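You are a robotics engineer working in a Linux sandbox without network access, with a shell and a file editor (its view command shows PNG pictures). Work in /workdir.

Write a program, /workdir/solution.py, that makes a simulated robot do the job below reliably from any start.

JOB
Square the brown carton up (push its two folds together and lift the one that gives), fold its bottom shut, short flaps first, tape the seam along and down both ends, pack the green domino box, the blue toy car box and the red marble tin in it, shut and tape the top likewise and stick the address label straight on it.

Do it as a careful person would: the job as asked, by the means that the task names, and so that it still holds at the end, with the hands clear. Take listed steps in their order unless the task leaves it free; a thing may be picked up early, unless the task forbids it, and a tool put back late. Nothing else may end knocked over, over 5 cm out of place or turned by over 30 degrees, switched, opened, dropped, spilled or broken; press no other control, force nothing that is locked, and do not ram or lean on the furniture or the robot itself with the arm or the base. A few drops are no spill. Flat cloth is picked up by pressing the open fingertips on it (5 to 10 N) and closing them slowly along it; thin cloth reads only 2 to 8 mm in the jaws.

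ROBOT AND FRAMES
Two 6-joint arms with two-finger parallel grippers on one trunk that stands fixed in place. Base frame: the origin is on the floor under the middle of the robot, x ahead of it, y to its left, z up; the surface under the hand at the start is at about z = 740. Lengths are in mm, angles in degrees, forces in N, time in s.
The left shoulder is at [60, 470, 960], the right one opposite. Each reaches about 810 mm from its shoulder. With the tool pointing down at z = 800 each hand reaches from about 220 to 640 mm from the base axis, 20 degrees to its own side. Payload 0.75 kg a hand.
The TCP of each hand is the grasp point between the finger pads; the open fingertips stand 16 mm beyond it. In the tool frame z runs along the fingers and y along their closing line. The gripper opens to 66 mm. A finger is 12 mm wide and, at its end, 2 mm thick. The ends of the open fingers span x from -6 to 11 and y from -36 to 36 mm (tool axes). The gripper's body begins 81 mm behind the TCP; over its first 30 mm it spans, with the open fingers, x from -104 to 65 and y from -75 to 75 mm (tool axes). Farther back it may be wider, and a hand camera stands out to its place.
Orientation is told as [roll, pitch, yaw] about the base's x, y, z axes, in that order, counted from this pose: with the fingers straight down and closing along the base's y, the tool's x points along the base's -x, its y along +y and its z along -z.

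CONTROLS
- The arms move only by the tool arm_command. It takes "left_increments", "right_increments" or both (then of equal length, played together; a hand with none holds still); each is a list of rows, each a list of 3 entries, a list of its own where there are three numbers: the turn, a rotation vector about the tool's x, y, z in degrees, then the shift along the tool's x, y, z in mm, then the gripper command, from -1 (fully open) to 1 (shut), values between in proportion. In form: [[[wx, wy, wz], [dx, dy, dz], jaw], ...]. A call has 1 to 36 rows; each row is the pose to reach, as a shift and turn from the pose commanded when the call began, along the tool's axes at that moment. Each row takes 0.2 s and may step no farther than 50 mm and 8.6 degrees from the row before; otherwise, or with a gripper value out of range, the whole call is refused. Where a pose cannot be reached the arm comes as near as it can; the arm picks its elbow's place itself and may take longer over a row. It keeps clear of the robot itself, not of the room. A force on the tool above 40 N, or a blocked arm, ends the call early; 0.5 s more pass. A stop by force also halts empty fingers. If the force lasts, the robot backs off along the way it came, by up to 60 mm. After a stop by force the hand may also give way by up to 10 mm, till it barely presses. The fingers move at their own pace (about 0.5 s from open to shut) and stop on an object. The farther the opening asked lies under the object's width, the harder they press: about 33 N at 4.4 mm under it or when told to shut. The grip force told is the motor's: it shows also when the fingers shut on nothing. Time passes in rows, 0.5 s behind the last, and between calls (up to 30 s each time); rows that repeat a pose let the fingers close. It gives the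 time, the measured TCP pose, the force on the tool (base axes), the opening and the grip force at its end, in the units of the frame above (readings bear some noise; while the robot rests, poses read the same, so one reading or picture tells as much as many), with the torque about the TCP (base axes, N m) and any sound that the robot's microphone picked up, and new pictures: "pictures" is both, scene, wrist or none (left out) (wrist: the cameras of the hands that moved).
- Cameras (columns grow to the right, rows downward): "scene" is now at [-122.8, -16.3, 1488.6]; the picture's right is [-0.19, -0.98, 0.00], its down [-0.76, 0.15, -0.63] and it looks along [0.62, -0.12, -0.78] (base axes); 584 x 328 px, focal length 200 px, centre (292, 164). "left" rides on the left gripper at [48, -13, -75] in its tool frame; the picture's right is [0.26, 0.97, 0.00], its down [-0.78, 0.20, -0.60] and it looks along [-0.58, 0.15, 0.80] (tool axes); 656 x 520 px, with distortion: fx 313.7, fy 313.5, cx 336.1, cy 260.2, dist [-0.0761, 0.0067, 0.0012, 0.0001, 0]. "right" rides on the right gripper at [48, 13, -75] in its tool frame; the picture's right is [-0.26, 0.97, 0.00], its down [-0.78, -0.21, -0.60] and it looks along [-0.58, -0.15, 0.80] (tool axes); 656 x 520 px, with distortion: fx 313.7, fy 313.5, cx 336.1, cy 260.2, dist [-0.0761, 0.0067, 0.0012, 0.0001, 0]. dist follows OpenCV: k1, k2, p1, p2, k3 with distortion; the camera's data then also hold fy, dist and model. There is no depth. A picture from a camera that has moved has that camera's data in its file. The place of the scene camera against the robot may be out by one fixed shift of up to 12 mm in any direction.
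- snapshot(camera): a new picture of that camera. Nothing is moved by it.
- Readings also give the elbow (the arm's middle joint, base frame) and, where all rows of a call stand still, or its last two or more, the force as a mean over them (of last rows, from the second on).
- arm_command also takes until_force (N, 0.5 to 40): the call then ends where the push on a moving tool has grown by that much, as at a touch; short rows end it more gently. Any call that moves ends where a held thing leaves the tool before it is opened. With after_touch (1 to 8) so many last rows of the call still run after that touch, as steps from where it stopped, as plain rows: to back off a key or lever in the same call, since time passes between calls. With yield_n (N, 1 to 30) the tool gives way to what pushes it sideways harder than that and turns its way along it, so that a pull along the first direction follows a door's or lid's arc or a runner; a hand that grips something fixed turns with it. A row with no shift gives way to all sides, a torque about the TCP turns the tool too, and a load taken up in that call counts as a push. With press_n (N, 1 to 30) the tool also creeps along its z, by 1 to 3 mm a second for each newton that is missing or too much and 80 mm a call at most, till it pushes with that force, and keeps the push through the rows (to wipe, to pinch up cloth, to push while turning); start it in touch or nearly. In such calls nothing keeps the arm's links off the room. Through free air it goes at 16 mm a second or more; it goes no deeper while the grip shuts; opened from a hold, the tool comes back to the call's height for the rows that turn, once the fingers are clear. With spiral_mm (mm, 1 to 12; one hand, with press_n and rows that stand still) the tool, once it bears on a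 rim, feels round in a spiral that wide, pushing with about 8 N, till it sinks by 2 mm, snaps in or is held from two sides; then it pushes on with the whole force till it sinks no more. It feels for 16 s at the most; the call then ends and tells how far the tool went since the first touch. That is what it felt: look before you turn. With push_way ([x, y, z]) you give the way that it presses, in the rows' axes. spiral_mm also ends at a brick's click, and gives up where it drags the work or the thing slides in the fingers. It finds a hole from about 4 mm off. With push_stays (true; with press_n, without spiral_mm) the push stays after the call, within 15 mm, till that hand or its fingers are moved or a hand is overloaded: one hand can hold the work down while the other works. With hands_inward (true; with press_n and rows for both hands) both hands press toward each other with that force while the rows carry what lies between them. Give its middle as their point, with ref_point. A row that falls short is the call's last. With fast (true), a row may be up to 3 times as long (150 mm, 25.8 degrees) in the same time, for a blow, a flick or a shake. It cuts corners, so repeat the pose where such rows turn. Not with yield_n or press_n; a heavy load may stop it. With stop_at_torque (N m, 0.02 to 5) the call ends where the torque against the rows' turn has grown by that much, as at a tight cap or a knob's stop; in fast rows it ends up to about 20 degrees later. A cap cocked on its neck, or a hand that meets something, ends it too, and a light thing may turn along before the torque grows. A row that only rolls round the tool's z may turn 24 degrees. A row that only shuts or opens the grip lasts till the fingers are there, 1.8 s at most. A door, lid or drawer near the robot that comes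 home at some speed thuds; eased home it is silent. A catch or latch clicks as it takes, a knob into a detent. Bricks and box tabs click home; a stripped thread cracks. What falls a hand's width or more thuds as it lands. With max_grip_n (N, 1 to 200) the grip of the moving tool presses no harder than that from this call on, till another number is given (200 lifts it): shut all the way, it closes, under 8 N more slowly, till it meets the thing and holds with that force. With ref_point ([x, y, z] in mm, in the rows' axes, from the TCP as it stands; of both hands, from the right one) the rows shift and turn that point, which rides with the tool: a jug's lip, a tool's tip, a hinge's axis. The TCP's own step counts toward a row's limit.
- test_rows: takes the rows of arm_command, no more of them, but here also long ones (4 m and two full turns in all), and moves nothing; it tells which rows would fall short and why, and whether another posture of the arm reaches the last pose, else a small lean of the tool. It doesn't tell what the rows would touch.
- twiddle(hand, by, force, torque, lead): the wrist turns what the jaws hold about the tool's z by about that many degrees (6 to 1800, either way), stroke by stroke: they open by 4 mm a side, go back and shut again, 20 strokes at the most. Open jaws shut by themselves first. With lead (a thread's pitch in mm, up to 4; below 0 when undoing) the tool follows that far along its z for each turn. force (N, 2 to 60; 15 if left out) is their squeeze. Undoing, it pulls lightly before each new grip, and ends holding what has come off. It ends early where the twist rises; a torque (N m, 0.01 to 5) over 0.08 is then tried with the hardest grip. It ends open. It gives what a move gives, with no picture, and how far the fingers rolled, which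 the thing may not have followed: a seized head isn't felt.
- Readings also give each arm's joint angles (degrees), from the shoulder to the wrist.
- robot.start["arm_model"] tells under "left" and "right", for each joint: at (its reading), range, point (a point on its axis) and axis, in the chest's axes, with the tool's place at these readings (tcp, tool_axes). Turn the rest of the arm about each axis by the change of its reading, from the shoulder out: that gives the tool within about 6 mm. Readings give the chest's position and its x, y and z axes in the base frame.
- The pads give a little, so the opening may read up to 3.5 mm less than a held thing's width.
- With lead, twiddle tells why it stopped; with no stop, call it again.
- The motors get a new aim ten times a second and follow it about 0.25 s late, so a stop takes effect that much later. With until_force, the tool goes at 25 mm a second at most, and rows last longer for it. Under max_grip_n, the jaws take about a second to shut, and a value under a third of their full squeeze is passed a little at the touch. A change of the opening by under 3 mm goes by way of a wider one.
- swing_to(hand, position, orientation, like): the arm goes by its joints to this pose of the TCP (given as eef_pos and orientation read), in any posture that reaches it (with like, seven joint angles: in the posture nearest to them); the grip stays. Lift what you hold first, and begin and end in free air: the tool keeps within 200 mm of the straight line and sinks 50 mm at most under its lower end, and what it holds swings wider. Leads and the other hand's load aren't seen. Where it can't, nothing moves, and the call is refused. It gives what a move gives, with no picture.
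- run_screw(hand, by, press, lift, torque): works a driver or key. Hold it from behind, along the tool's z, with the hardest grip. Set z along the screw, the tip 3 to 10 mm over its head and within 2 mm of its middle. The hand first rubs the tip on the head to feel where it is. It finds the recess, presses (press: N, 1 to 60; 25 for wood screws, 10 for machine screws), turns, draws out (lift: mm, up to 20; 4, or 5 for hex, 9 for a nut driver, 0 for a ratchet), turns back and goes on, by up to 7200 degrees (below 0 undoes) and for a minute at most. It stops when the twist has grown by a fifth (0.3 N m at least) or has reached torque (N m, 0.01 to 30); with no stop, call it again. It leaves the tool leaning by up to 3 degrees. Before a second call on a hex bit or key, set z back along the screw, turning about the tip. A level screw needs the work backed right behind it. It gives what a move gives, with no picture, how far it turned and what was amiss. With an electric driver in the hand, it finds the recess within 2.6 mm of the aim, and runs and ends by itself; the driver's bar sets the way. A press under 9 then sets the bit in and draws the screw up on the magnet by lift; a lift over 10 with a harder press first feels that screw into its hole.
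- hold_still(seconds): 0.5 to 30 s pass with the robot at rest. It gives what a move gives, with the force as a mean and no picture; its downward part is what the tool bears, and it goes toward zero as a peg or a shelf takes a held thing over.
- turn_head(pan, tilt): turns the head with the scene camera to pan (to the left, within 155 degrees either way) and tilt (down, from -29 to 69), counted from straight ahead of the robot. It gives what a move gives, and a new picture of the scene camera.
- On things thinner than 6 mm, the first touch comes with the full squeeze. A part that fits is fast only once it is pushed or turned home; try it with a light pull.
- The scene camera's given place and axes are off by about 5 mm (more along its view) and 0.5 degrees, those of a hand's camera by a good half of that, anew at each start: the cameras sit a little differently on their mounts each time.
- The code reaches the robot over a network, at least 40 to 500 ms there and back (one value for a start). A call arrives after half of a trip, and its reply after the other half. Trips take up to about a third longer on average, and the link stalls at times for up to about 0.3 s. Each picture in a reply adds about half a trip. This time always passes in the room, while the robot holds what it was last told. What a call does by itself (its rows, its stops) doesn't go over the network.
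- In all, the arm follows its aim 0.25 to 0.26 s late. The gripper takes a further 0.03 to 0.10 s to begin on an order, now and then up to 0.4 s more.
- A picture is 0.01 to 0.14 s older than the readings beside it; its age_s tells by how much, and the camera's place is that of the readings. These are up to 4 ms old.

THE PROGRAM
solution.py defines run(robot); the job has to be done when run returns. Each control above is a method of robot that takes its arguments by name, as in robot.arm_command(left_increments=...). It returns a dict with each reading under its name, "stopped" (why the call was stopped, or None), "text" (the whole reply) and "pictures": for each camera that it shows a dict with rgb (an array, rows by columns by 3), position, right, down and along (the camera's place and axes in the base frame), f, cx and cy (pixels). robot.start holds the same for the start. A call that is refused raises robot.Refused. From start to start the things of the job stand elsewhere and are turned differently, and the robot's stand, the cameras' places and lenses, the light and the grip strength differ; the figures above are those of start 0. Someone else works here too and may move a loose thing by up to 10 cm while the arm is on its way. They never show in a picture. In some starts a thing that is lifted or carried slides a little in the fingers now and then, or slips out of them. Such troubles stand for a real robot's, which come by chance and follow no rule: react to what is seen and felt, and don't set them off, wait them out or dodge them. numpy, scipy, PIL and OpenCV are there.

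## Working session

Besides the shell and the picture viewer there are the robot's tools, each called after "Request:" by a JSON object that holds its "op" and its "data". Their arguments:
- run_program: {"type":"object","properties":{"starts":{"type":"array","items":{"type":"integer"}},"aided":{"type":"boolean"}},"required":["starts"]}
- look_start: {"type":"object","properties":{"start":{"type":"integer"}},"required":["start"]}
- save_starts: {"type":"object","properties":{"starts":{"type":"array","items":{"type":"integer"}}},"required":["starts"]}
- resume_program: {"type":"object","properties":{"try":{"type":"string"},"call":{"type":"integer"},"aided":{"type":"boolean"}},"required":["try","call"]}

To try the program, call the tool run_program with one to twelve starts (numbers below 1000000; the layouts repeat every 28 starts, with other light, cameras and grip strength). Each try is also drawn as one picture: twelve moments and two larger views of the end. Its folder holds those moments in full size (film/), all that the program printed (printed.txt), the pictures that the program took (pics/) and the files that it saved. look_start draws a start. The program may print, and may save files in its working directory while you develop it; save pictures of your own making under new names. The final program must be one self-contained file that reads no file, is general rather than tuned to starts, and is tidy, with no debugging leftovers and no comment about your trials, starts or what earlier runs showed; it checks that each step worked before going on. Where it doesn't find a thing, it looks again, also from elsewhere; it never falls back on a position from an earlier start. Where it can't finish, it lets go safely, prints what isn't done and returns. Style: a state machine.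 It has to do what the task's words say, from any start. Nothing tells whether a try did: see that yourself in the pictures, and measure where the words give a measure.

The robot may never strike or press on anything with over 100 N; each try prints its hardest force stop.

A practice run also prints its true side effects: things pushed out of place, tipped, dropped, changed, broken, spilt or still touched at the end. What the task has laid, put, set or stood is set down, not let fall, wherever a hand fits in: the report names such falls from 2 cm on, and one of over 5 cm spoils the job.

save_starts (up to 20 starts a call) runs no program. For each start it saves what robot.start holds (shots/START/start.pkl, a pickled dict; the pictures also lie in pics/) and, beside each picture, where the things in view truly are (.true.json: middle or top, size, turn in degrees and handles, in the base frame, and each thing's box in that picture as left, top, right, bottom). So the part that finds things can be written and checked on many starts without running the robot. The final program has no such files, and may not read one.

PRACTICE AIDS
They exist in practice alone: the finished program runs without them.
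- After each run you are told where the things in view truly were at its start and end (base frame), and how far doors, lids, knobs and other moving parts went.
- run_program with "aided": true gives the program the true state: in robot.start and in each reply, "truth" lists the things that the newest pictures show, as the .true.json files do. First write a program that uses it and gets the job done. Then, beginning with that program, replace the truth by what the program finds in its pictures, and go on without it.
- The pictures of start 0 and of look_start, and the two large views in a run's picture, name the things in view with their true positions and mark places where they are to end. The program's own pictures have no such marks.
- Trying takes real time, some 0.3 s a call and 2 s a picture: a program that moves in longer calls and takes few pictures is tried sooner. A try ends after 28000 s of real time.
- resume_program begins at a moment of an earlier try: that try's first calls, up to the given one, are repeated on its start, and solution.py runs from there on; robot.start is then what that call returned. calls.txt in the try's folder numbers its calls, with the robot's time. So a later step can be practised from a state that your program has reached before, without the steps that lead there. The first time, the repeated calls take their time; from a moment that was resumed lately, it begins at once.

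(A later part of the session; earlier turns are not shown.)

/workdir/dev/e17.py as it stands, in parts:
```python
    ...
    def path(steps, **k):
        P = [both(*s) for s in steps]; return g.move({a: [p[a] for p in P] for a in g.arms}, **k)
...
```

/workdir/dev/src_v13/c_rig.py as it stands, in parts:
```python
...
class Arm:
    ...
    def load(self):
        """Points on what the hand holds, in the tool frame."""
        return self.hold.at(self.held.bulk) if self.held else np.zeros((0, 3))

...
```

View /workdir/view/a1.png

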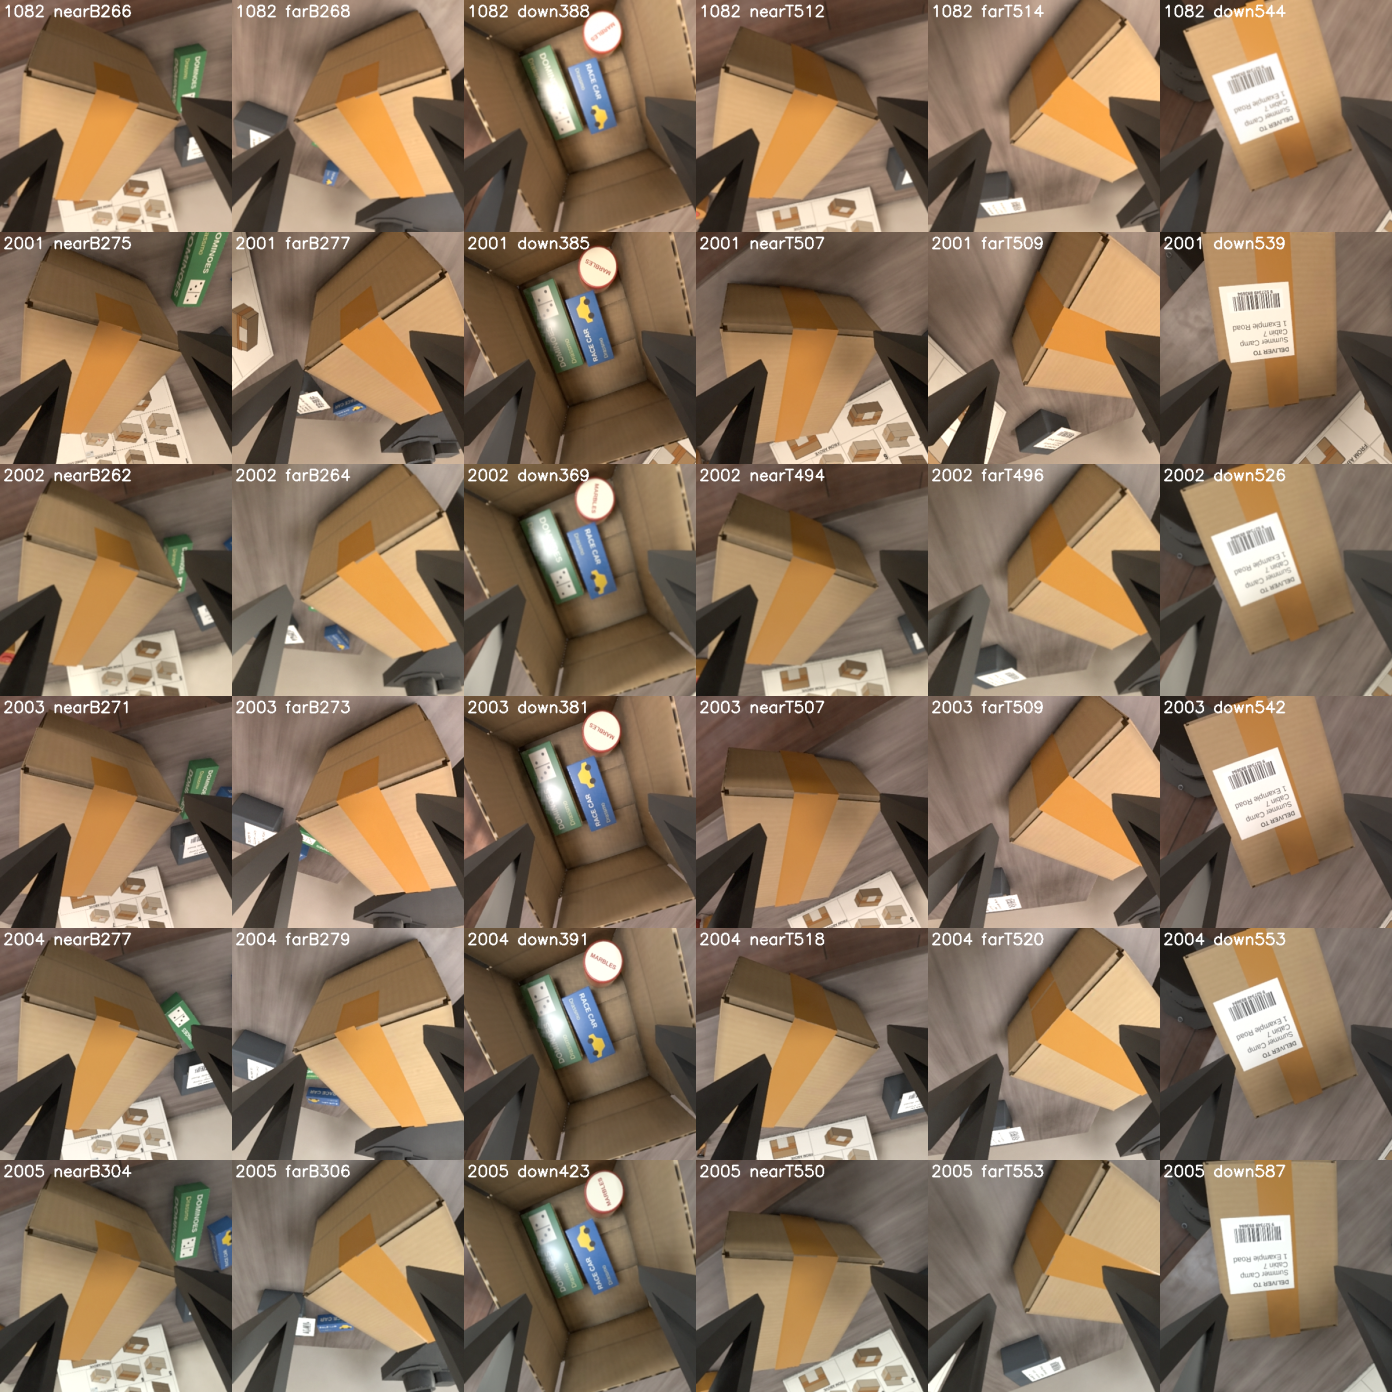

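View /workdir/view/a2.png

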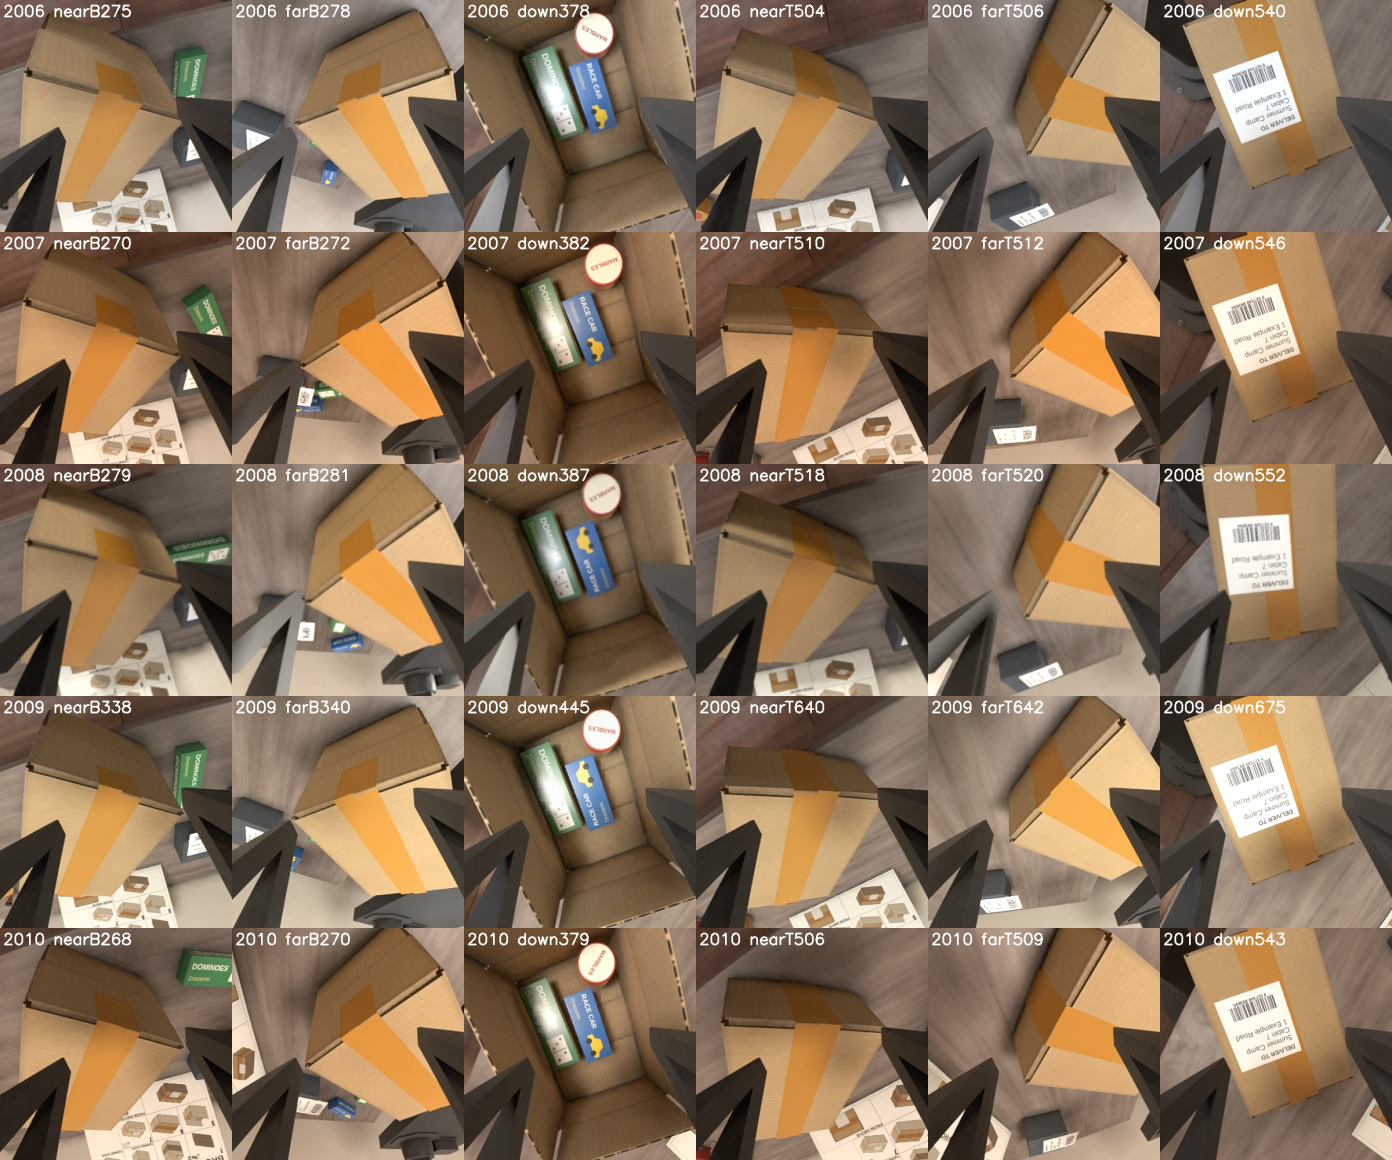

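```bash
cd /workdir; grep -n "def stick_label" src/h_job.py; awk '/def stick_label/{f=1} f' src/h_job.py; cat src/y_run.py
```

```text
690:    def stick_label(self):
    def stick_label(self):
        """Pinch the label's free edge, peel it off, lay its other edge on the carton and press it on."""
        left, right, sticker = self.left, self.right, self.label

        def pinch(frame, twist, back=0):
            tool = Pose((0, -36, 72), Rx(-25) @ Rz(twist) @ axes(V(0, 1, 0), x=V(1, 0, 0)))
            return frame @ tool.shifted(0, 0, -16 - back)

        def presser(along, rise):
            return hand(top, (along, 0, rise), slant(20, -0.9, 0.44), (-1, 0, 0))

        self.locate(sticker, left)
        self.carton.print_colours = ["white"]
        feeder = sticker.pose
        twist = self.roomiest((0, 10, -10, 18, -18, 26, -26, 34, -34),
                              lambda t: [{left: pinch(feeder, t, back)} for back in (45, 0)], sticker, enough=24)
        self.travel(left, pinch(feeder, twist, 45), pinch(feeder, twist), jaw=jaw_for(30))
        self.settle(left, within=1.5)
        self.move({left: pinch(feeder, twist)}, step=6)
        self.settle(left, within=1.5)
        self.grip({left: SHUT})
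        taken_at = left.q
        self.move({left: pinch(feeder.shifted(0, 0, 15), twist)}, step=3)
        self.move({left: pinch(feeder.shifted(0, -15, 45), twist)}, step=5)
        self.move({left: pinch(feeder.shifted(0, -45, 120), twist)}, step=10)
        left.held, left.hold, self.taken_at = Thing("label", label, ["white"]), pinch(ORIGIN, twist).inv(), taken_at
        for _ in range(3):
            top = self.carton.pose.shifted(0, -LABEL_ASIDE, self.crease + CARD / 2)
            laid = top @ Pose((8, 0, 36 - 72), Rz(-90))
            self.travel(left, pinch(laid + 75 * UP, twist), pinch(laid, twist))
            if not self.has_moved(self.carton, self.picture(), 10):
                break
        self.move({left: pinch(laid + 20 * UP, twist)}, step=10)
        self.settle(left, within=1.5)
        self.move({left: pinch(laid, twist)}, step=4)
        left.held = None
        self.travel(right, presser(32, 35), presser(32, 0), jaw=jaw_for(50))
        self.move({right: presser(32, 1)}, step=6)
        self.press({right: -8 * UP})
        self.move({left: left.goal + 5 * UP}, jaws={left: [jaw_for(12)]}, hold=2)
        self.move({left: pinch(laid + 5 * UP, twist, 30)}, step=4)
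        self.move({left: left.goal.shifted(0, 0, -40) + 70 * UP})
        self.park(left)
        for along in (0, -34):
            self.move({right: [right.goal + 30 * UP, presser(along, 30)]}, push={right: NO_PUSH})
            self.move({right: presser(along, 1)}, step=6)
            self.press({right: -8 * UP})
        self.move({right: right.goal + 60 * UP}, push={right: NO_PUSH})
        return "check_label"

    def check_label(self):
        """The label has to lie on the carton, in line with its edges."""
        for offset in (V(-20, -40, 260), V(-90, -130, 240), V(60, -150, 260)):
            camera = self.view(self.right, self.carton.pose.at(0, 0, self.crease), offset)
            self.confirm(self.carton, [camera], on_table(15, 8, *0 * self.carton.angles))
            top = self.carton.pose.shifted(0, 0, self.crease + CARD / 2)
            stuck = Thing("label", partial(cuboid, *LABEL, 0.2), ["white"], yaws=top.yaw + np.arange(45, 136, 10))
            match = search(stuck, camera, level=top.p[2])
            if match.quality > 0.5 and np.abs(top.local(stuck.pose.p)).max() < FLANK:
                if abs(wrap(stuck.pose.yaw - top.yaw, 90)) > 10:
                    print("Not done: the label is on the carton, but not straight.")
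                self.park()
                return "done"
        return "inspect"

    # ------------------------------------------------------------ running the states

    def recover(self):
        self.back_off()
        if self.crease == UPRIGHT and self.to_pack and not self.to_pack[0].thing.pose:
            return "check_packed"
        return self.after_trouble

    def not_done(self):
        """The parts of the job that are still open."""
        bottom_up = self.crease == BOTTOM_UP
        parts = [("squaring the carton", self.carton.shape is lying_carton),
                 ("shutting and taping its bottom", bottom_up and not self.taped),
                 *(("packing the " + packing.thing.name, True) for packing in self.to_pack),
                 ("shutting and taping its top", bottom_up or not self.taped), ("sticking the label on", True)]
        return ", ".join(name for name, is_open in parts if is_open)

    def work(self, state):
        """Go from state to state till the job is done, or till a step has been tried too often."""
        visits = Counter()
        troubles = Trouble, self.robot.Refused, ValueError, cv2.error      # the last two where a picture is of no use
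        while state != "done":
            step = state, self.crease, len(self.to_pack)
            self.attempt, visits[step] = visits[step], visits[step] + 1
            if self.attempt >= MOST_TRIES.get(state, 5):
                with suppress(*troubles):
                    self.back_off()
                print("Not done:", self.not_done())
                return
            try:
                state = getattr(self, state)()
            except troubles as trouble:
                print("%s: %s" % (state, trouble))
                state, self.trouble = "recover", trouble


def run(robot):
    Job(robot).work("calibrate")
```

```bash
cd /workdir; ls runs/114_start2000/pics | grep png | tail -48 | tr '\n' ' '; python3 - <<'E'
import cv2,glob,numpy as np,os
fs=sorted(glob.glob('runs/114_start2000/pics/*.png'))[-44:-20]
ims=[]
for f in fs:
    im=cv2.resize(cv2.imread(f),(328,260)); cv2.putText(im,os.path.basename(f)[:-4],(4,18),0,0.6,(255,255,255),2); ims.append(im)
rows=[np.hstack(ims[i:i+6]) for i in range(0,24,6)]
cv2.imwrite('view/a.png',np.vstack(rows))
E
sed -n 555,600p runs/114_start2000/calls.txt | tr '\n' ';'
```

```text
486_scene.png 496_right.png 498_right.png 502_right.png 513_left.png 514_scene.png 567_left.png 568_right.png 569_scene.png 571_right.png 573_right.png 575_right.png 578_scene.png 580_right.png 582_right.png 588_left.png 589_right.png 590_scene.png 592_right.png 594_right.png 596_left.png 607_scene.png 629_right.png 631_right.png 633_right.png 636_left.png 637_right.png 638_scene.png 640_left.png 643_scene.png 645_left.png 648_right.png 651_left.png 654_right.png 657_left.png 660_right.png 665_left.png 666_right.png 667_scene.png 673_left.png 674_right.png 675_scene.png 681_left.png 682_right.png 683_scene.png 689_left.png 690_right.png 691_scene.png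 555 1221.9 s snapshot;556 1224.4 s arm_command;557 1224.7 s snapshot;558 1227.4 s arm_command;559 1227.6 s snapshot;560 1232.1 s arm_command;561 1232.3 s snapshot;562 1240.6 s arm_command;563 1245.3 s arm_command;564 1246.8 s arm_command;565 1248.5 s arm_command;566 1250.8 s arm_command;567 1252.3 s arm_command;568 1254.0 s arm_command;569 1256.2 s arm_command;570 1258.7 s arm_command;571 1262.2 s arm_command;572 1262.5 s snapshot;573 1264.5 s arm_command;574 1266.1 s arm_command;575 1267.6 s arm_command;576 1269.4 s arm_command;577 1272.0 s arm_command;578 1273.9 s arm_command;579 1275.8 s arm_command;580 1277.2 s arm_command;581 1278.5 s arm_command;582 1280.8 s arm_command;583 1282.3 s arm_command;584 1290.3 s arm_command;585 1293.0 s arm_command;586 1294.6 s arm_command;587 1296.3 s arm_command;588 1297.7 s arm_command;589 1299.2 s arm_command;590 1300.9 s arm_command;591 1302.2 s arm_command;592 1303.4 s arm_command;593 1305.3 s arm_command;594 1305.5 s snapshot;595 1307.5 s arm_command;596 1307.7 s snapshot;597 1308.9 s arm_command;598 1309.1 s snapshot;599 1311.3 s arm_command;600 1314.6 s arm_command;
```

View /workdir/view/a.png

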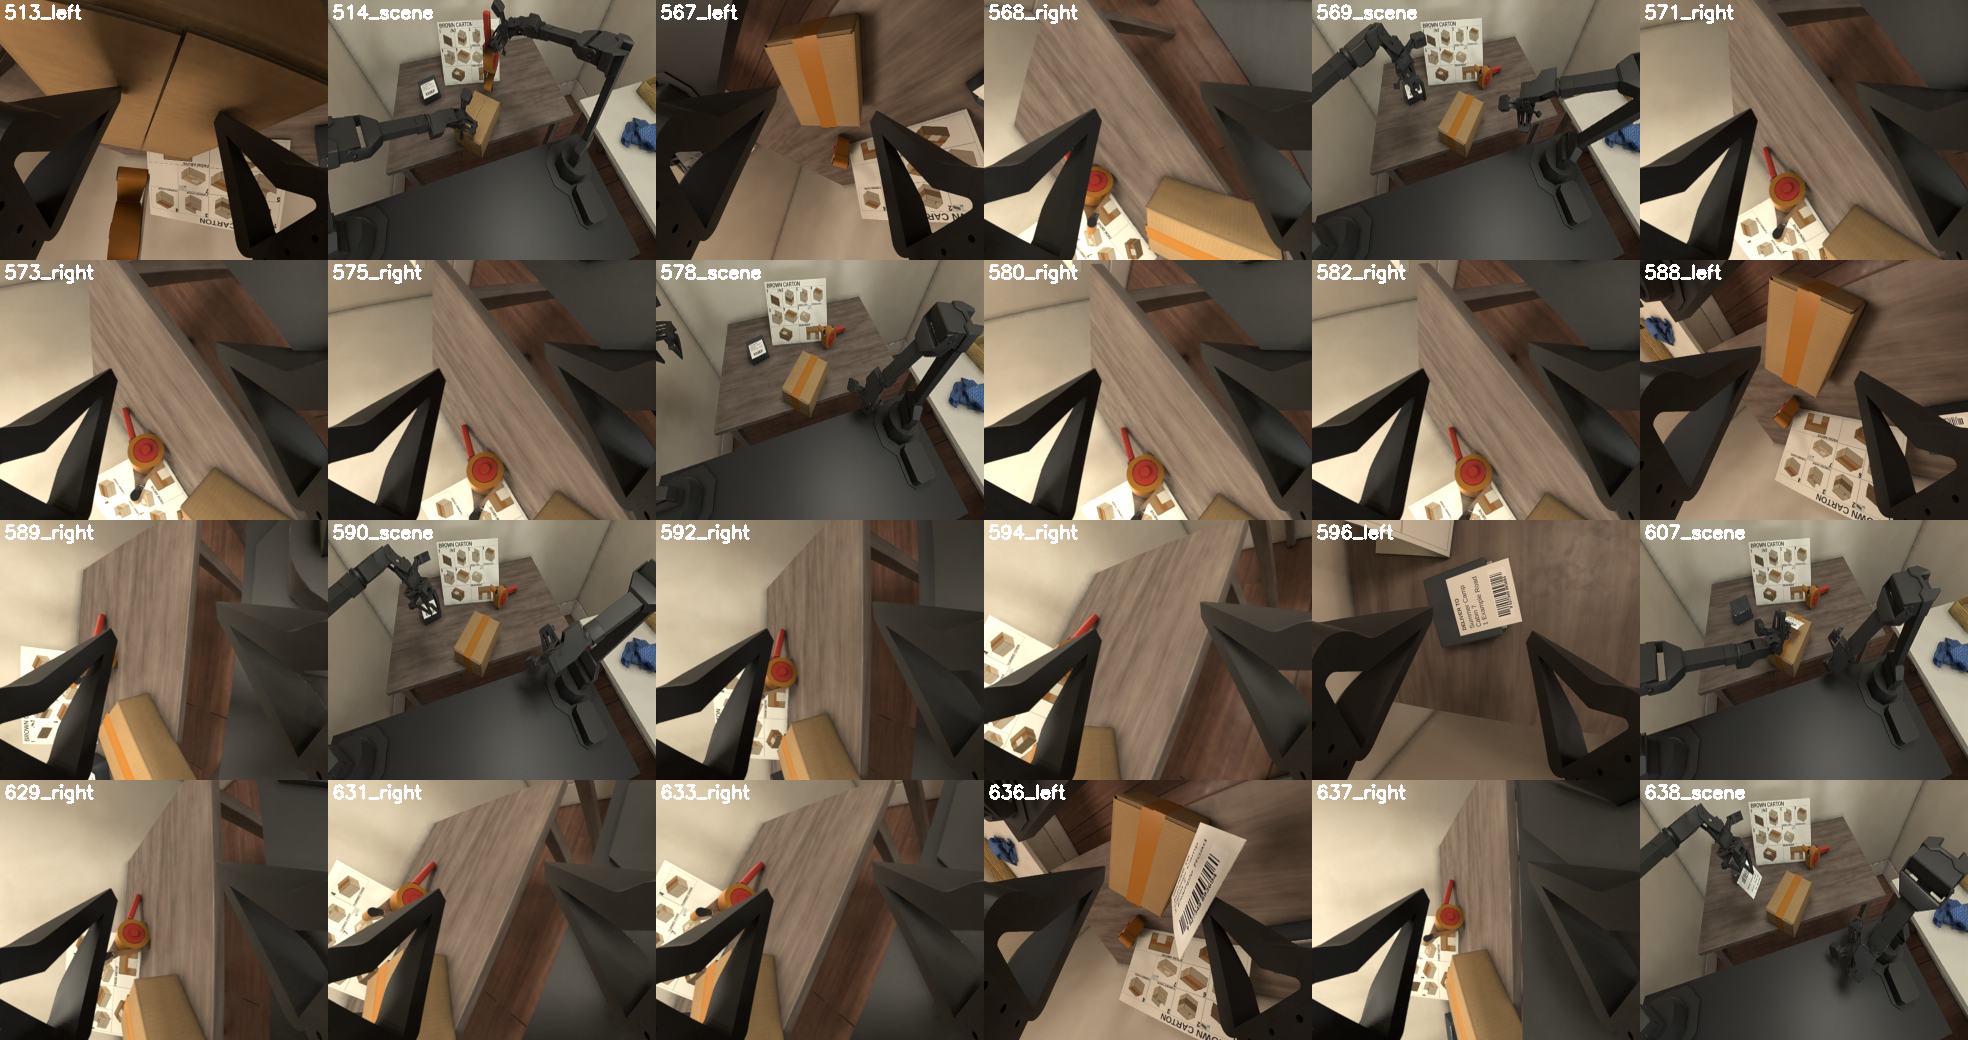

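```bash
cd /workdir; python3 - <<'E'
import json,glob,numpy as np,os
for d in ('2000','2007'):
    print(d)
    fs=sorted(glob.glob('runs/114_start%s/pics/*_right.json'%d))
    for f in (fs[-26:-6] if d=='2000' else fs[-9:]):
        j=json.load(open(f)); print(os.path.basename(f), np.round(j['position']), np.round(j['along'],2), np.round(j['right'],2))
E
cat src/c_rig.py
```

```text
2000
463_right.json [ 543. -531.  910.] [ 0.1   0.14 -0.99] [ 0.34 -0.93 -0.1 ]
478_right.json [ 323. -311. 1121.] [ 0.48  0.58 -0.66] [-0.38  0.82  0.44]
484_right.json [ 508. -523. 1014.] [ 0.45 -0.17 -0.88] [0.67 0.71 0.21]
496_right.json [ 422.  -93. 1066.] [ 0.03 -0.32 -0.95] [1.   0.   0.03]
498_right.json [ 511. -524. 1012.] [ 0.5  -0.11 -0.86] [0.47 0.87 0.16]
502_right.json [ 536. -552.  910.] [ 0.09  0.13 -0.99] [ 0.36 -0.93 -0.08]
568_right.json [ 169. -377. 1026.] [ 0.62  0.07 -0.78] [-0.66  0.58 -0.48]
571_right.json [ 150. -385.  904.] [ 0.88 -0.06 -0.48] [-0.37  0.56 -0.74]
573_right.json [ 152. -387.  902.] [ 0.87 -0.06 -0.48] [-0.37  0.55 -0.75]
575_right.json [ 146. -402.  904.] [ 0.86 -0.16 -0.48] [-0.33  0.54 -0.78]
580_right.json [ 147. -404.  903.] [ 0.86 -0.18 -0.47] [-0.31  0.55 -0.77]
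582_right.json [ 147. -404.  903.] [ 0.86 -0.18 -0.47] [-0.31  0.56 -0.77]
589_right.json [ 106. -389. 1052.] [ 0.69  0.07 -0.72] [-0.71 -0.1  -0.69]
592_right.json [ 113. -404.  981.] [ 0.84  0.05 -0.53] [-0.53 -0.02 -0.85]
594_right.json [ 198. -344.  966.] [ 0.73 -0.14 -0.66] [-0.65 -0.41 -0.64]
629_right.json [ 117. -329.  941.] [ 0.9  -0.09 -0.43] [-0.43 -0.05 -0.9 ]
631_right.json [ 128. -328.  981.] [ 0.71 -0.1  -0.7 ] [-0.66 -0.42 -0.62]
633_right.json [ 128. -328.  982.] [ 0.71 -0.1  -0.7 ] [-0.66 -0.42 -0.62]
637_right.json [  45. -357.  947.] [ 0.92  0.07 -0.39] [-0.39  0.03 -0.92]
648_right.json [  38. -351.  978.] [ 0.96 -0.21 -0.17] [-0.06  0.46 -0.88]
2007
434_right.json [ 336. -301. 1150.] [ 0.3   0.74 -0.6 ] [-0.91  0.4   0.05]
437_right.json [ 517. -454. 1009.] [ 0.43  0.27 -0.86] [-0.72  0.68 -0.14]
449_right.json [ 434.  -94. 1054.] [ 0.01 -0.34 -0.94] [1.   0.02 0.01]
451_right.json [ 519. -453. 1005.] [ 0.48 -0.09 -0.87] [0.45 0.88 0.16]
454_right.json [ 536. -479.  910.] [ 0.12  0.16 -0.98] [ 0.33 -0.94 -0.11]
507_right.json [ 331. -304. 1117.] [ 0.48  0.45 -0.75] [0.1  0.82 0.56]
510_right.json [209.  12. 988.] [ 0.78 -0.19 -0.59] [0.4  0.88 0.25]
512_right.json [ 529. -264.  992.] [-0.1   0.77 -0.63] [-0.99 -0.02  0.12]
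546_right.json [ 394. -113. 1096.] [ 0.24 -0.14 -0.96] [0.85 0.52 0.13]

# ---------------------------------------------------------------- moving the arms

OPEN, SHUT = -1.0, 1.0
Row = namedtuple("Row", "aim q play jaw push")


def jaw_for(gap):
    return float(np.clip(1 - gap / 33.0, OPEN, SHUT))


class Arm:
    """One arm. All poses and joint angles are true ones, that is readings plus offsets."""

    SOFTNESS = V(0.33, 0.21, 0.2, 0.72, 0.3, 2.0)    # degrees that each joint gives per N m
    MASSES = V(0.92, 0.87, 0.3)                      # kg, as if at elbow, wrist and TCP
    STRENGTH = 11.2                                  # N m that the shoulder lifts against its friction

    def __init__(self, side):
        self.side = side
        self.offsets = np.zeros(6)      # true joint angles less the motors' readings
        self.mount = None               # the hand camera in the tool frame
        self.table_colour = None        # as that camera sees it
        self.q_read = None
        self.aim = None                 # pose last commanded, as the motors count
        self.unsure = True              # whether that pose is in doubt, as at first and after a stop
        self.q_goal = None              # joint angles last asked for
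        self.play = np.zeros(6)         # the way each joint last moved, -1 to 1
        self.trim = np.zeros(6)         # lag that the friction model leaves over
        self.push = np.zeros(3)         # force that the tool is to exert
        self.jaw = OPEN
        self.force = np.zeros(3)
        self.gap = 66.0
        self.held = None                # the thing in the fingers
        self.hold = None                # its pose in the tool frame

    def read(self, reply):
        self.q_read = np.delete(V(*reply[self.side + "_joint angles"]), 2)
        self.as_read = Pose(reply[self.side + "_eef_pos"], from_rpy(reply[self.side + "_orientation"]))
        self.force = V(*reply[self.side + "_ft_force"])
        self.gap = reply[self.side + "_finger_gap"]

    @property
    def q(self):
        return self.q_read + self.offsets

    @property
    def pose(self):
        return forward(self.side, self.q)

    @property
    def goal(self):
        return forward(self.side, self.q_goal)

    @property
    def tips(self):
        return self.pose.at(0, 0, 16)

    @property
    def blocked(self):
        """Whether the hand feels more force than friction and the wanted push account for."""
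        return norm(self.force + self.push) > 17

    @property
    def has_lost(self):
        """Whether the fingers have shut where they should hold something."""
        return self.held is not None and self.gap < self.held.lie.width / 2

    @property
    def load(self):
        """Points on what the hand holds, in the tool frame."""
        return self.hold.at(self.held.bulk) if self.held else np.zeros((0, 3))

    def command_for(self, q, play, push=(0, 0, 0)):
        """The pose to command so that weight, friction and the push leave the joints at q."""
        arms = levers(self.side, q)
        load = -9.81 * arms[:, :, 2] @ self.MASSES
        sag = V(0, 0.31, -0.16, 0, 0.05, 0) + V(0, 0.165, 0.13, 0.86, 0.26, 0) * load
        friction = V(0.18, 0.52, 0.43, 0.15, 0.26, 0.2) + V(0, 0.098, 0, 0.25, 0.07, 0) * np.abs(load)
        motors = q - self.offsets - sag + friction * play - self.trim + self.give(q, push)
        return forward(self.side, motors, Pose(SHOULDER[self.side]))

    def reserve(self, q):
        """What the shoulder has to spare for lifting the arm and its load, in N m."""
        reach = norm((forward(self.side, q).at(self.hold.p) - SHOULDER[self.side])[:2]) / 1000 if self.held else 0
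        return self.STRENGTH + 9.81 * levers(self.side, q)[1, :, 2] @ self.MASSES - self.push[2] * reach

    def give(self, q, push):
        """How far the joints give way under a push."""
        return self.SOFTNESS * (levers(self.side, q)[:, 2] @ push) if np.any(push) else np.zeros(6)

    def solve(self, pose, near):
        q = nearest_posture(self.side, pose, near)
        if q is None or slack(q) < -2:
            raise OutOfReach(self.side, pose)
        return q


class Rig:
    """Both arms, and the calls that move them."""

    ROW, ROWS = (49.0, 8.4), 36

    def __init__(self, robot):
        self.robot = robot
        self.left, self.right = self.arms = Arm("left"), Arm("right")
        self.things = []                # what stands on the table
        self.fences = []                # further parts to keep out of
        self.head = ORIGIN              # correction to the told pose of the scene camera
        self.table_colour = None        # as that camera sees it
        self.sounds = []                # all that the microphone has picked up
        self.take(robot.start)
        for arm in self.arms:
            arm.aim, arm.q_goal = arm.as_read, arm.q
            arm.mount = arm.as_read.inv() @ mount_of(robot.start["pictures"][arm.side])

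    def take(self, reply):
        for line in re.findall(r"^heard: (.*)", reply.get("text", ""), re.MULTILINE):
            self.sounds += line.split(", ")
        for arm in self.arms:
            if arm.side + "_eef_pos" in reply:
                arm.read(reply)
                if arm.held:
                    arm.held.pose = arm.pose @ arm.hold
        return reply

    def call(self, name, **arguments):
        return self.take(getattr(self.robot, name)(**arguments))

    def swing(self, arm, q, push=(0, 0, 0)):
        """Go by the joints through free air. This also makes the commanded pose known exactly."""
        arm.play = np.clip(np.trunc((q - arm.q) / 0.3), -1, 1)
        arm.trim = np.zeros(6)
        aim = arm.command_for(q, arm.play, push)
        reply = self.call("swing_to", hand=arm.side, position=aim.p.tolist(), orientation=to_rpy(aim.R).tolist(),
                          like=np.insert(q - arm.offsets, 2, 0).tolist())
        arm.aim, arm.q_goal, arm.unsure = aim, np.array(q), bool(reply["stopped"])

    def run(self, joints, jaws=None, push=None, rest=False, **options):
        """Play lists of joint angles, one list for each moving arm, in step. Trouble if that is stopped.

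        jaws gives lists of gripper commands likewise, push the forces to build up on the way.
        With rest the command ends in the middle of the friction, where the joints do not creep.
        """
        count = max(len(qs) for qs in joints.values())
        plan = {}
        for arm, qs in joints.items():
            grips, force = (jaws or {}).get(arm, [arm.jaw]), (push or {}).get(arm, arm.push)
            plan[arm] = [(qs[min(i, len(qs) - 1)], grips[min(i, len(grips) - 1)],
                          arm.push + (force - arm.push) * min(i + 1, count) / count, i < count + 2)
                         for i in range(count + 3 * rest)]
        done, slips = 0, 0
        while done < count + 3 * rest:
            rows, reached = self.rows_for({arm: steps[done:] for arm, steps in plan.items()})
            stop = self.send(rows, options)
            if not stop:
                done += reached[-1]
                continue
            # Fingers that only brush past card count as holding it, so this stop can be idle.
            slips += 1
            if "left the tool" not in stop or slips > 12 or any(arm.has_lost for arm in joints):
                raise Trouble(stop.splitlines()[0])
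            for arm in joints:
                self.swing(arm, arm.q, plan[arm][min(done + reached[-1], count) - 1][2])
            row = re.search(r"row (\d+)", stop)
            done += ([0] + reached)[min(int(row.group(1)) - 1, len(reached))] if row else 0

    def rows_for(self, plan):
        """Rows for one call, and for each row how many steps of the plan are done after it."""
        last = {arm: Row(arm.aim, arm.q_goal, arm.play, arm.jaw, arm.push) for arm in plan}
        rows, reached = {arm: [] for arm in plan}, []
        for i, steps in enumerate(zip(*plan.values())):
            new, parts = {}, 1
            for arm, (q, jaw, force, moving) in zip(plan, steps):
                urge = q - last[arm].q if norm(q - last[arm].q) > 0.01 else arm.give(q, force - last[arm].push)
                play = np.clip(last[arm].play + urge / 0.15, -1, 1) * moving
                arm.trim = arm.trim * np.exp(-np.abs(q - last[arm].q) / 4)
                new[arm] = Row(arm.command_for(q, play, force), q, play, jaw, force)
                parts = max(parts, *np.ceil(np.divide(last[arm].aim.gap(new[arm].aim), self.ROW)).astype(int))
            if len(reached) + parts > self.ROWS and reached:
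                break
            for arm in plan:
                rows[arm] += [new[arm]._replace(aim=last[arm].aim.blend(new[arm].aim, t))
                              for t in np.arange(1, parts + 1) / parts]
            reached += [i] * (parts - 1) + [i + 1]
            last = new
        return rows, reached

    def send(self, rows, options):
        """One call of arm_command. Gives the reason if it was stopped."""
        arguments = dict(options, pictures="none")
        for arm, arm_rows in rows.items():
            steps = [(arm.aim.inv() @ row.aim, row.jaw) for row in arm_rows]
            arguments[arm.side + "_increments"] = [[turn_of(step.R).tolist(), step.p.tolist(), float(jaw)]
                                                   for step, jaw in steps]
        reply = self.call("arm_command", **arguments)
        for arm in self.arms:
            arm.unsure |= bool(reply["stopped"])
        for arm, arm_rows in rows.items():
            if reply["stopped"]:
                row = min(arm_rows, key=lambda r: sum(r.aim.gap(arm.as_read)))
                arm.aim, arm.q_goal, arm.jaw, arm.push = arm.as_read, arm.q, row.jaw, np.zeros(3)
            else:
                arm.aim, arm.q_goal, arm.play, arm.jaw, arm.push = arm_rows[-1]
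        return reply["stopped"]

    def move(self, paths, step=25.0, spin=6.0, hold=0, **options):
        """Move tools along straight lines. paths maps arms to their poses, or is a list of such maps."""
        if isinstance(paths, list):
            paths = {arm: [stage[arm] for stage in paths] for arm in paths[0]}
        paths = {arm: p if isinstance(p, list) else [p] for arm, p in paths.items()}
        now = {arm: arm.goal for arm in paths}
        joints = {arm: [] for arm in paths}
        for i in range(max(len(p) for p in paths.values())):
            ahead = {arm: p[min(i, len(p) - 1)] for arm, p in paths.items()}
            longest = max(max(np.divide(now[arm].gap(ahead[arm]), (step, spin))) for arm in paths)
            parts = max(1, int(np.ceil(longest - 1e-6)))
            for arm in paths:
                for t in np.arange(1, parts + 1) / parts:
                    near = joints[arm][-1] if joints[arm] else arm.q_goal
                    joints[arm].append(arm.solve(now[arm].blend(ahead[arm], t), near))
            now = ahead
        self.run({arm: qs + qs[-1:] * hold for arm, qs in joints.items()}, **options)

    def glide(self, arm, stops, step=42.0, spin=7.5, past=None, **options):
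        """Move by the joints, evenly, through a list of joint angles, and more slowly close past solids."""
        joints, q = [], arm.q_goal
        for stop in stops:
            probe = [forward(arm.side, q + t * (stop - q)) for t in np.linspace(0, 1, 9)]
            parts = max(max(np.divide(a.gap(b), (step, spin))) for a, b in zip(probe, probe[1:])) * 8
            parts = int(np.ceil(max(parts, np.abs(stop - q).max() / 10, 1)))
            for ahead in np.linspace(q, stop, parts + 1)[1:]:
                rows = int(np.ceil(55 / max(clearance(arm, ahead, past), 20))) if past else 1
                joints += list(np.linspace(q, ahead, rows + 1)[1:])
                q = ahead
        self.run({arm: joints}, **options)

    def other(self, arm):
        return self.left if arm is self.right else self.right

    def standing(self, *but):
        """The things with a known place that are in no hand."""
        return [t for t in self.things if t.pose and t not in but + (self.left.held, self.right.held)]

    def surroundings(self, *but, table=True):
        loose = [part for thing in self.standing(*but) for part in thing.room_taken()]
        return [TABLE_TOP] * table + [STAND] + self.fences + loose

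    def obstacles(self, arm):
        return Solids(self.surroundings() + room_taken(self.other(arm)))

    def posture_for(self, arm, poses):
        """Joint angles for the first pose, such that the others can follow without a wrist flip."""
        best = None
        for first in postures(arm.side, poses[0]):
            qs = [first]
            for a, b in zip(poses, poses[1:]):
                for t in (0.25, 0.5, 0.75, 1):
                    qs.append(None if qs[-1] is None else nearest_posture(arm.side, a.blend(b, t), qs[-1]))
            if qs[-1] is not None and min(map(slack, qs)) >= 0:
                cost = joint_length(first, arm.q_goal) + 8 * max(12 - min(map(slack, qs)), 0) + 40 * (first[4] < 0)
                if best is None or cost < best[0]:
                    best = cost, first
        if best is None:
            raise OutOfReach(arm.side, poses[0])
        return best[1]

    def travel(self, arm, *poses, jaw=None):
        """Go round all obstacles to the first pose, or to joint angles. The other poses are the ones to follow."""
        target = self.posture_for(arm, poses) if isinstance(poses[0], Pose) else poses[0]
        jaw = arm.jaw if jaw is None else jaw
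        arm.gap = max(arm.gap, 33 * (1 - jaw))
        solids = self.obstacles(arm)
        self.glide(arm, find_route(arm, target, solids), past=solids, jaws={arm: [jaw]}, rest=not arm.unsure)
        if arm.unsure:
            self.swing(arm, target, arm.push)

    def settle(self, *arms, within=2.5, tries=2):
        """Correct what is left between the goal and the reading. For free air only."""
        for _ in range(tries):
            off = [a for a in arms if max(np.divide(a.pose.gap(a.goal), (1, 0.4))) > within and not a.blocked]
            if not off:
                return
            for arm in off:
                error = arm.q - arm.q_goal
                error[np.abs(error) < V(0.06, 0.06, 0.08, 0.15, 0.15, 0.25)] = 0
                reverse = error * arm.play > 0
                error[reverse & (np.abs(error) < 0.25)] = 0
                arm.play = np.where(error != 0, -np.sign(error), arm.play)
                arm.trim = np.clip(np.where(reverse & (error != 0), -0.1 * np.sign(error), arm.trim + error), -2, 2)
            self.run({arm: [arm.q_goal] for arm in off}, rest=True)

    def grip(self, jaws, rows=3, **options):
        self.run({arm: [arm.q_goal] * rows for arm in jaws}, {arm: [jaw] for arm, jaw in jaws.items()}, **options)

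    def press(self, forces, rows=3):
        self.run({arm: [arm.q_goal] * rows for arm in forces}, push=forces)

    def bear_down(self, arm, force):
        """Press down, and go lower till that is felt."""
        self.press({arm: -force * UP}, rows=6)
        for _ in range(3):
            if arm.force[2] < 0.75 * force:
                self.move({arm: arm.goal - 3 * UP})

    def picture(self, arm=None):
        """A new picture of an arm's camera, or of the scene camera, with its true place."""
        name = arm.side if arm else "scene"
        data = self.call("snapshot", camera=name)["pictures"][name]
        hands = []
        for each in self.arms:
            fingers, limbs, body = arm_parts(each.side, each.q, each.gap)
            hands += fingers + limbs + [body] * (each is not arm)
        pose = arm.pose @ arm.mount if arm else self.head @ mount_of(data)
        return Camera(data, pose, hands, (arm or self).table_colour)
```

```bash
cd /workdir; awk '/def tape\(/{f=1} /def flip|def turn_over/{f=0} f' src/h_job.py | head -150
```

```text
    def tape(self):
        """Roll tape up the far wall, along the seam and down the near wall, and cut it by pitching the gun."""
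        left, right, carton, tool = self.left, self.right, self.carton.pose, self.gun_at
        top, wall = self.crease + CARD / 2, END + ROLLER_RADIUS
        foot, riding = top - TAPE_TAIL, top + ROLLER_RADIUS

        def roll(along, height, pitch, push_along, push_up, **options):
            """Take the roller there while it pushes. Gives where it has got to."""
            push = carton.R @ V(push_along, 0, push_up + GUN_WEIGHT)
            brace = carton.R @ V(-0.7 * push_along * (abs(along) > END), 0, left.push[2])
            self.move({right: tool(along, height, pitch), left: left.goal}, push={right: push, left: brace},
                      **{"step": 6, "spin": 4, **options})
            return carton.local(self.gun.pose.at(ROLLER))[::2]

        def up_far_wall(pitch):
            return [{right: tool(wall + 20, foot, pitch)}, {right: tool(wall, top + 25, pitch)}]

        def down_near_wall(pitch):
            return [{right: tool(-wall - 12, top - depth, pitch + depth / 3)} for depth in (0, 33)]

        way = ((wall, top + 40, 90), (wall + 20, top, 120), (0, top, 90), (-wall, top, 38), (-wall, foot, 28))
        self.travel(right, *(tool(*stop) for stop in way))
        self.check_hold(right, left, None)
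        steep = self.roomiest((135, 130, 125, 120), up_far_wall, self.carton, enough=10, table=True)
        shallow = self.roomiest(range(6, 31, 4), down_near_wall, self.carton, enough=10, table=True)
        self.move({right: [tool(wall + 24, top + 15, 105), tool(wall + 20, foot + 20, steep - 5)]})
        snug = right.gap
        for force in (10, 13, 16):
            roll(wall + 14, foot + 8, steep, 0, 0, step=20)
            self.settle(right, within=1.5)
            self.sounds.clear()
            roll(wall, foot + 8, steep, 0, 0)
            far, _ = roll(wall, foot + 8, steep, -force, 0, hold=2)
            far, _ = roll(far, top, steep, -force, 3)
            if "rip" in self.sounds:
                break
            roll(wall + 14, top, steep, 0, 0)
        else:
            raise Trouble("the tape does not take")
        for above in riding + np.arange(2, 45, 6):
            # The push prises the fingers apart, and the roller trails below its reading by that.
            if roll(far - 1, above, steep, -6, 3)[1] - 5 - 6.5 * (right.gap - snug) > riding - 3:
                roll(END - 6, above - 5, 118, -3, 0)
                along, height = roll(END - 12, riding + 1, 110, -3, -7)
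                if along < END - 11 and height > top - 3:
                    break
        else:
            raise Trouble("the roller does not get over the edge")
        _, height = roll(80, riding, 100, -3, -9)
        roll(28, height, 95, -3, -9)
        self.hold_aside()
        roll(-60, height, 78, -3, -10)
        roll(-wall - 10, height, 66, -2, -10)
        self.sounds.clear()
        for force in (13, 16, 19):
            # The roller springs off the edge, and the tape goes on only from near where it last stuck.
            roll(-wall - 12, top, shallow, 0, 0, step=12, spin=6)
            self.settle(right, within=3)
            roll(-wall, top - 3, shallow, force - 1, 0, hold=1)
            near, _ = roll(-wall, top - 18, shallow + 6, force, 0)
            roll(near, top - 33, shallow + 11, force, 0, hold=1)
            roll(near, foot + 3, 40, force, 0, spin=3)
            roll(near, foot - 4, 56, force - 1, 0, spin=2)
            roll(-wall - 24, foot, 55, 0, 0)
            if "snap" in self.sounds:
                break
        self.move({right: tool(-wall - 34, top + 60, 55)})
        self.press({left: NO_PUSH}, rows=2)
        self.move({left: left.goal.shifted(0, 0, -80)})
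        self.put_back(right)
        return "inspect"

    def hold_aside(self):
        """Move the left hand out of the gun's way, and let it hold the carton from beside the tape."""
        left, toward = self.left, V(cosd(50), -sind(50), 0)
        beside = hand(self.carton.pose, (-30, 69, self.crease + 4), slant(42, *toward[:2]), -toward)
        self.press({left: NO_PUSH}, rows=2)
        self.move({left: left.goal + 25 * UP}, jaws={left: [SHUT]})
        self.move({left: [beside + 23 * UP, beside]})
        self.press({left: -22 * UP})

    def check_tape(self):
        """All along the seam and down both walls, the tape's colour has to stand out from the card beside it."""
        carton, top = self.carton.pose, self.crease + CARD / 2
        middle, sides = range(-12, 13, 3), [y for y in range(-66, 67, 3) if abs(y) > 44]
        for end in (-1, 1):
            camera = self.view(self.right, carton.at(end * END, 0, top - 10), carton.R @ V(90 * end, -70, 160))
            for along, depth in [(along, 0) for along in range(0, 109, 12)] + [(END, depth) for depth in (12, 21, 30)]:
                tape, card = (camera.warmth(carton.at(lattice((end * along,), ys, (top - depth,))))
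                              for ys in (middle, sides))
                if tape < card + 0.25:
                    return "hold_shut"
        self.taped, self.carton.angles[3:] = True, 90
        return "turn_over" if self.crease == BOTTOM_UP else "stick_label"

    # ------------------------------------------------------------ packing

    def pack(self):
        thing, arm, lean, grip, along, entering, landing, leaving = self.to_pack[0]
        grasps = [hand(Pose((0, 0, thing.points[:, 2].max()), Rz(yaw)), (grip, 0, -16), slant(lean, 1, 0), (-1, 0, 0))
                  for yaw in range(0, 360, 20 if thing.shape is tin else 180)]
        self.pick_up(arm, thing, grasps, 66, 1.5)
        carton, across = self.carton.pose, (0, 4, -4, 7)[self.attempt % 4]

        def lowered(height):
            """The tool when the thing is that far above the carton's floor. It passes the flaps nearer the middle."""
            tilt = np.interp(height, (8, 55, 125, 175), (landing, entering, entering, entering / 2))
            middle = np.interp(height, (125, 175), (along, 0.75 * along))
            tool = Pose((0, 0, 0), Rx(tilt) @ axes(slant(lean, 1, 0), x=V(-1, 0, 0)))
            load = tool.at(arm.load)
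            tool += V(middle - load[:, 0].mean(), across - tool.at(0, 0, -86)[1], 2 * CARD + height - load[:, 2].min())
            return within_reach(arm.side, carton @ tool, 592)

        self.travel(arm, lowered(215), lowered(150), lowered(0))
        self.check_hold(arm, arm)
        self.settle(arm)
        self.check_carton()
        self.move({arm: [lowered(175), lowered(140)]}, step=15)
        self.settle(arm)
        heights = [110, 85, 60, 35, 10]
        for i, height in enumerate(heights):
            self.move({arm: lowered(height)}, step=10)
            if arm.pose.p[2] - arm.goal.p[2] > 13:
                self.move({arm: [lowered(h) for h in heights[i::-1] + [125, 175, 215]]}, step=15)
                raise Trouble("something is in the way of the %s" % thing.name)
        self.move({arm: lowered(-1)}, step=4, push={arm: NO_PUSH})
        aside = arm.goal.turned((leaving - landing) * carton.R[:, 0], arm.goal.at(0, 0, -86))
        way_out = [aside, aside.shifted(0, 0, -18)] + [lowered(h) for h in (55, 125, 175, 200)]
        self.let_go(arm)
        self.move({arm: way_out}, step=12)
        return "check_packed"

    def check_packed(self):
        """The thing's colour has to show inside the carton."""
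        thing, arm = self.to_pack[0][:2]
        camera = self.view(arm, self.carton.pose.at(-20, 0, 40), 300 * UP)
        inside = self.carton.pose.at(lattice(range(-116, 117, 3), range(-81, 82, 3), (45,)))
        if camera.share(thing.colours[0], inside)[0] > 0.003:
            self.things.remove(thing)
            self.to_pack.pop(0)
        else:
            thing.pose = None
        return "inspect"

    def close_gap(self):
        """Slide the middle box up against the tin, out of the far flap's way."""
        left, carton = self.left, self.carton.pose

        def over_box(rise):
            tilt = np.interp(rise, (14, 50), (6, 14))
```

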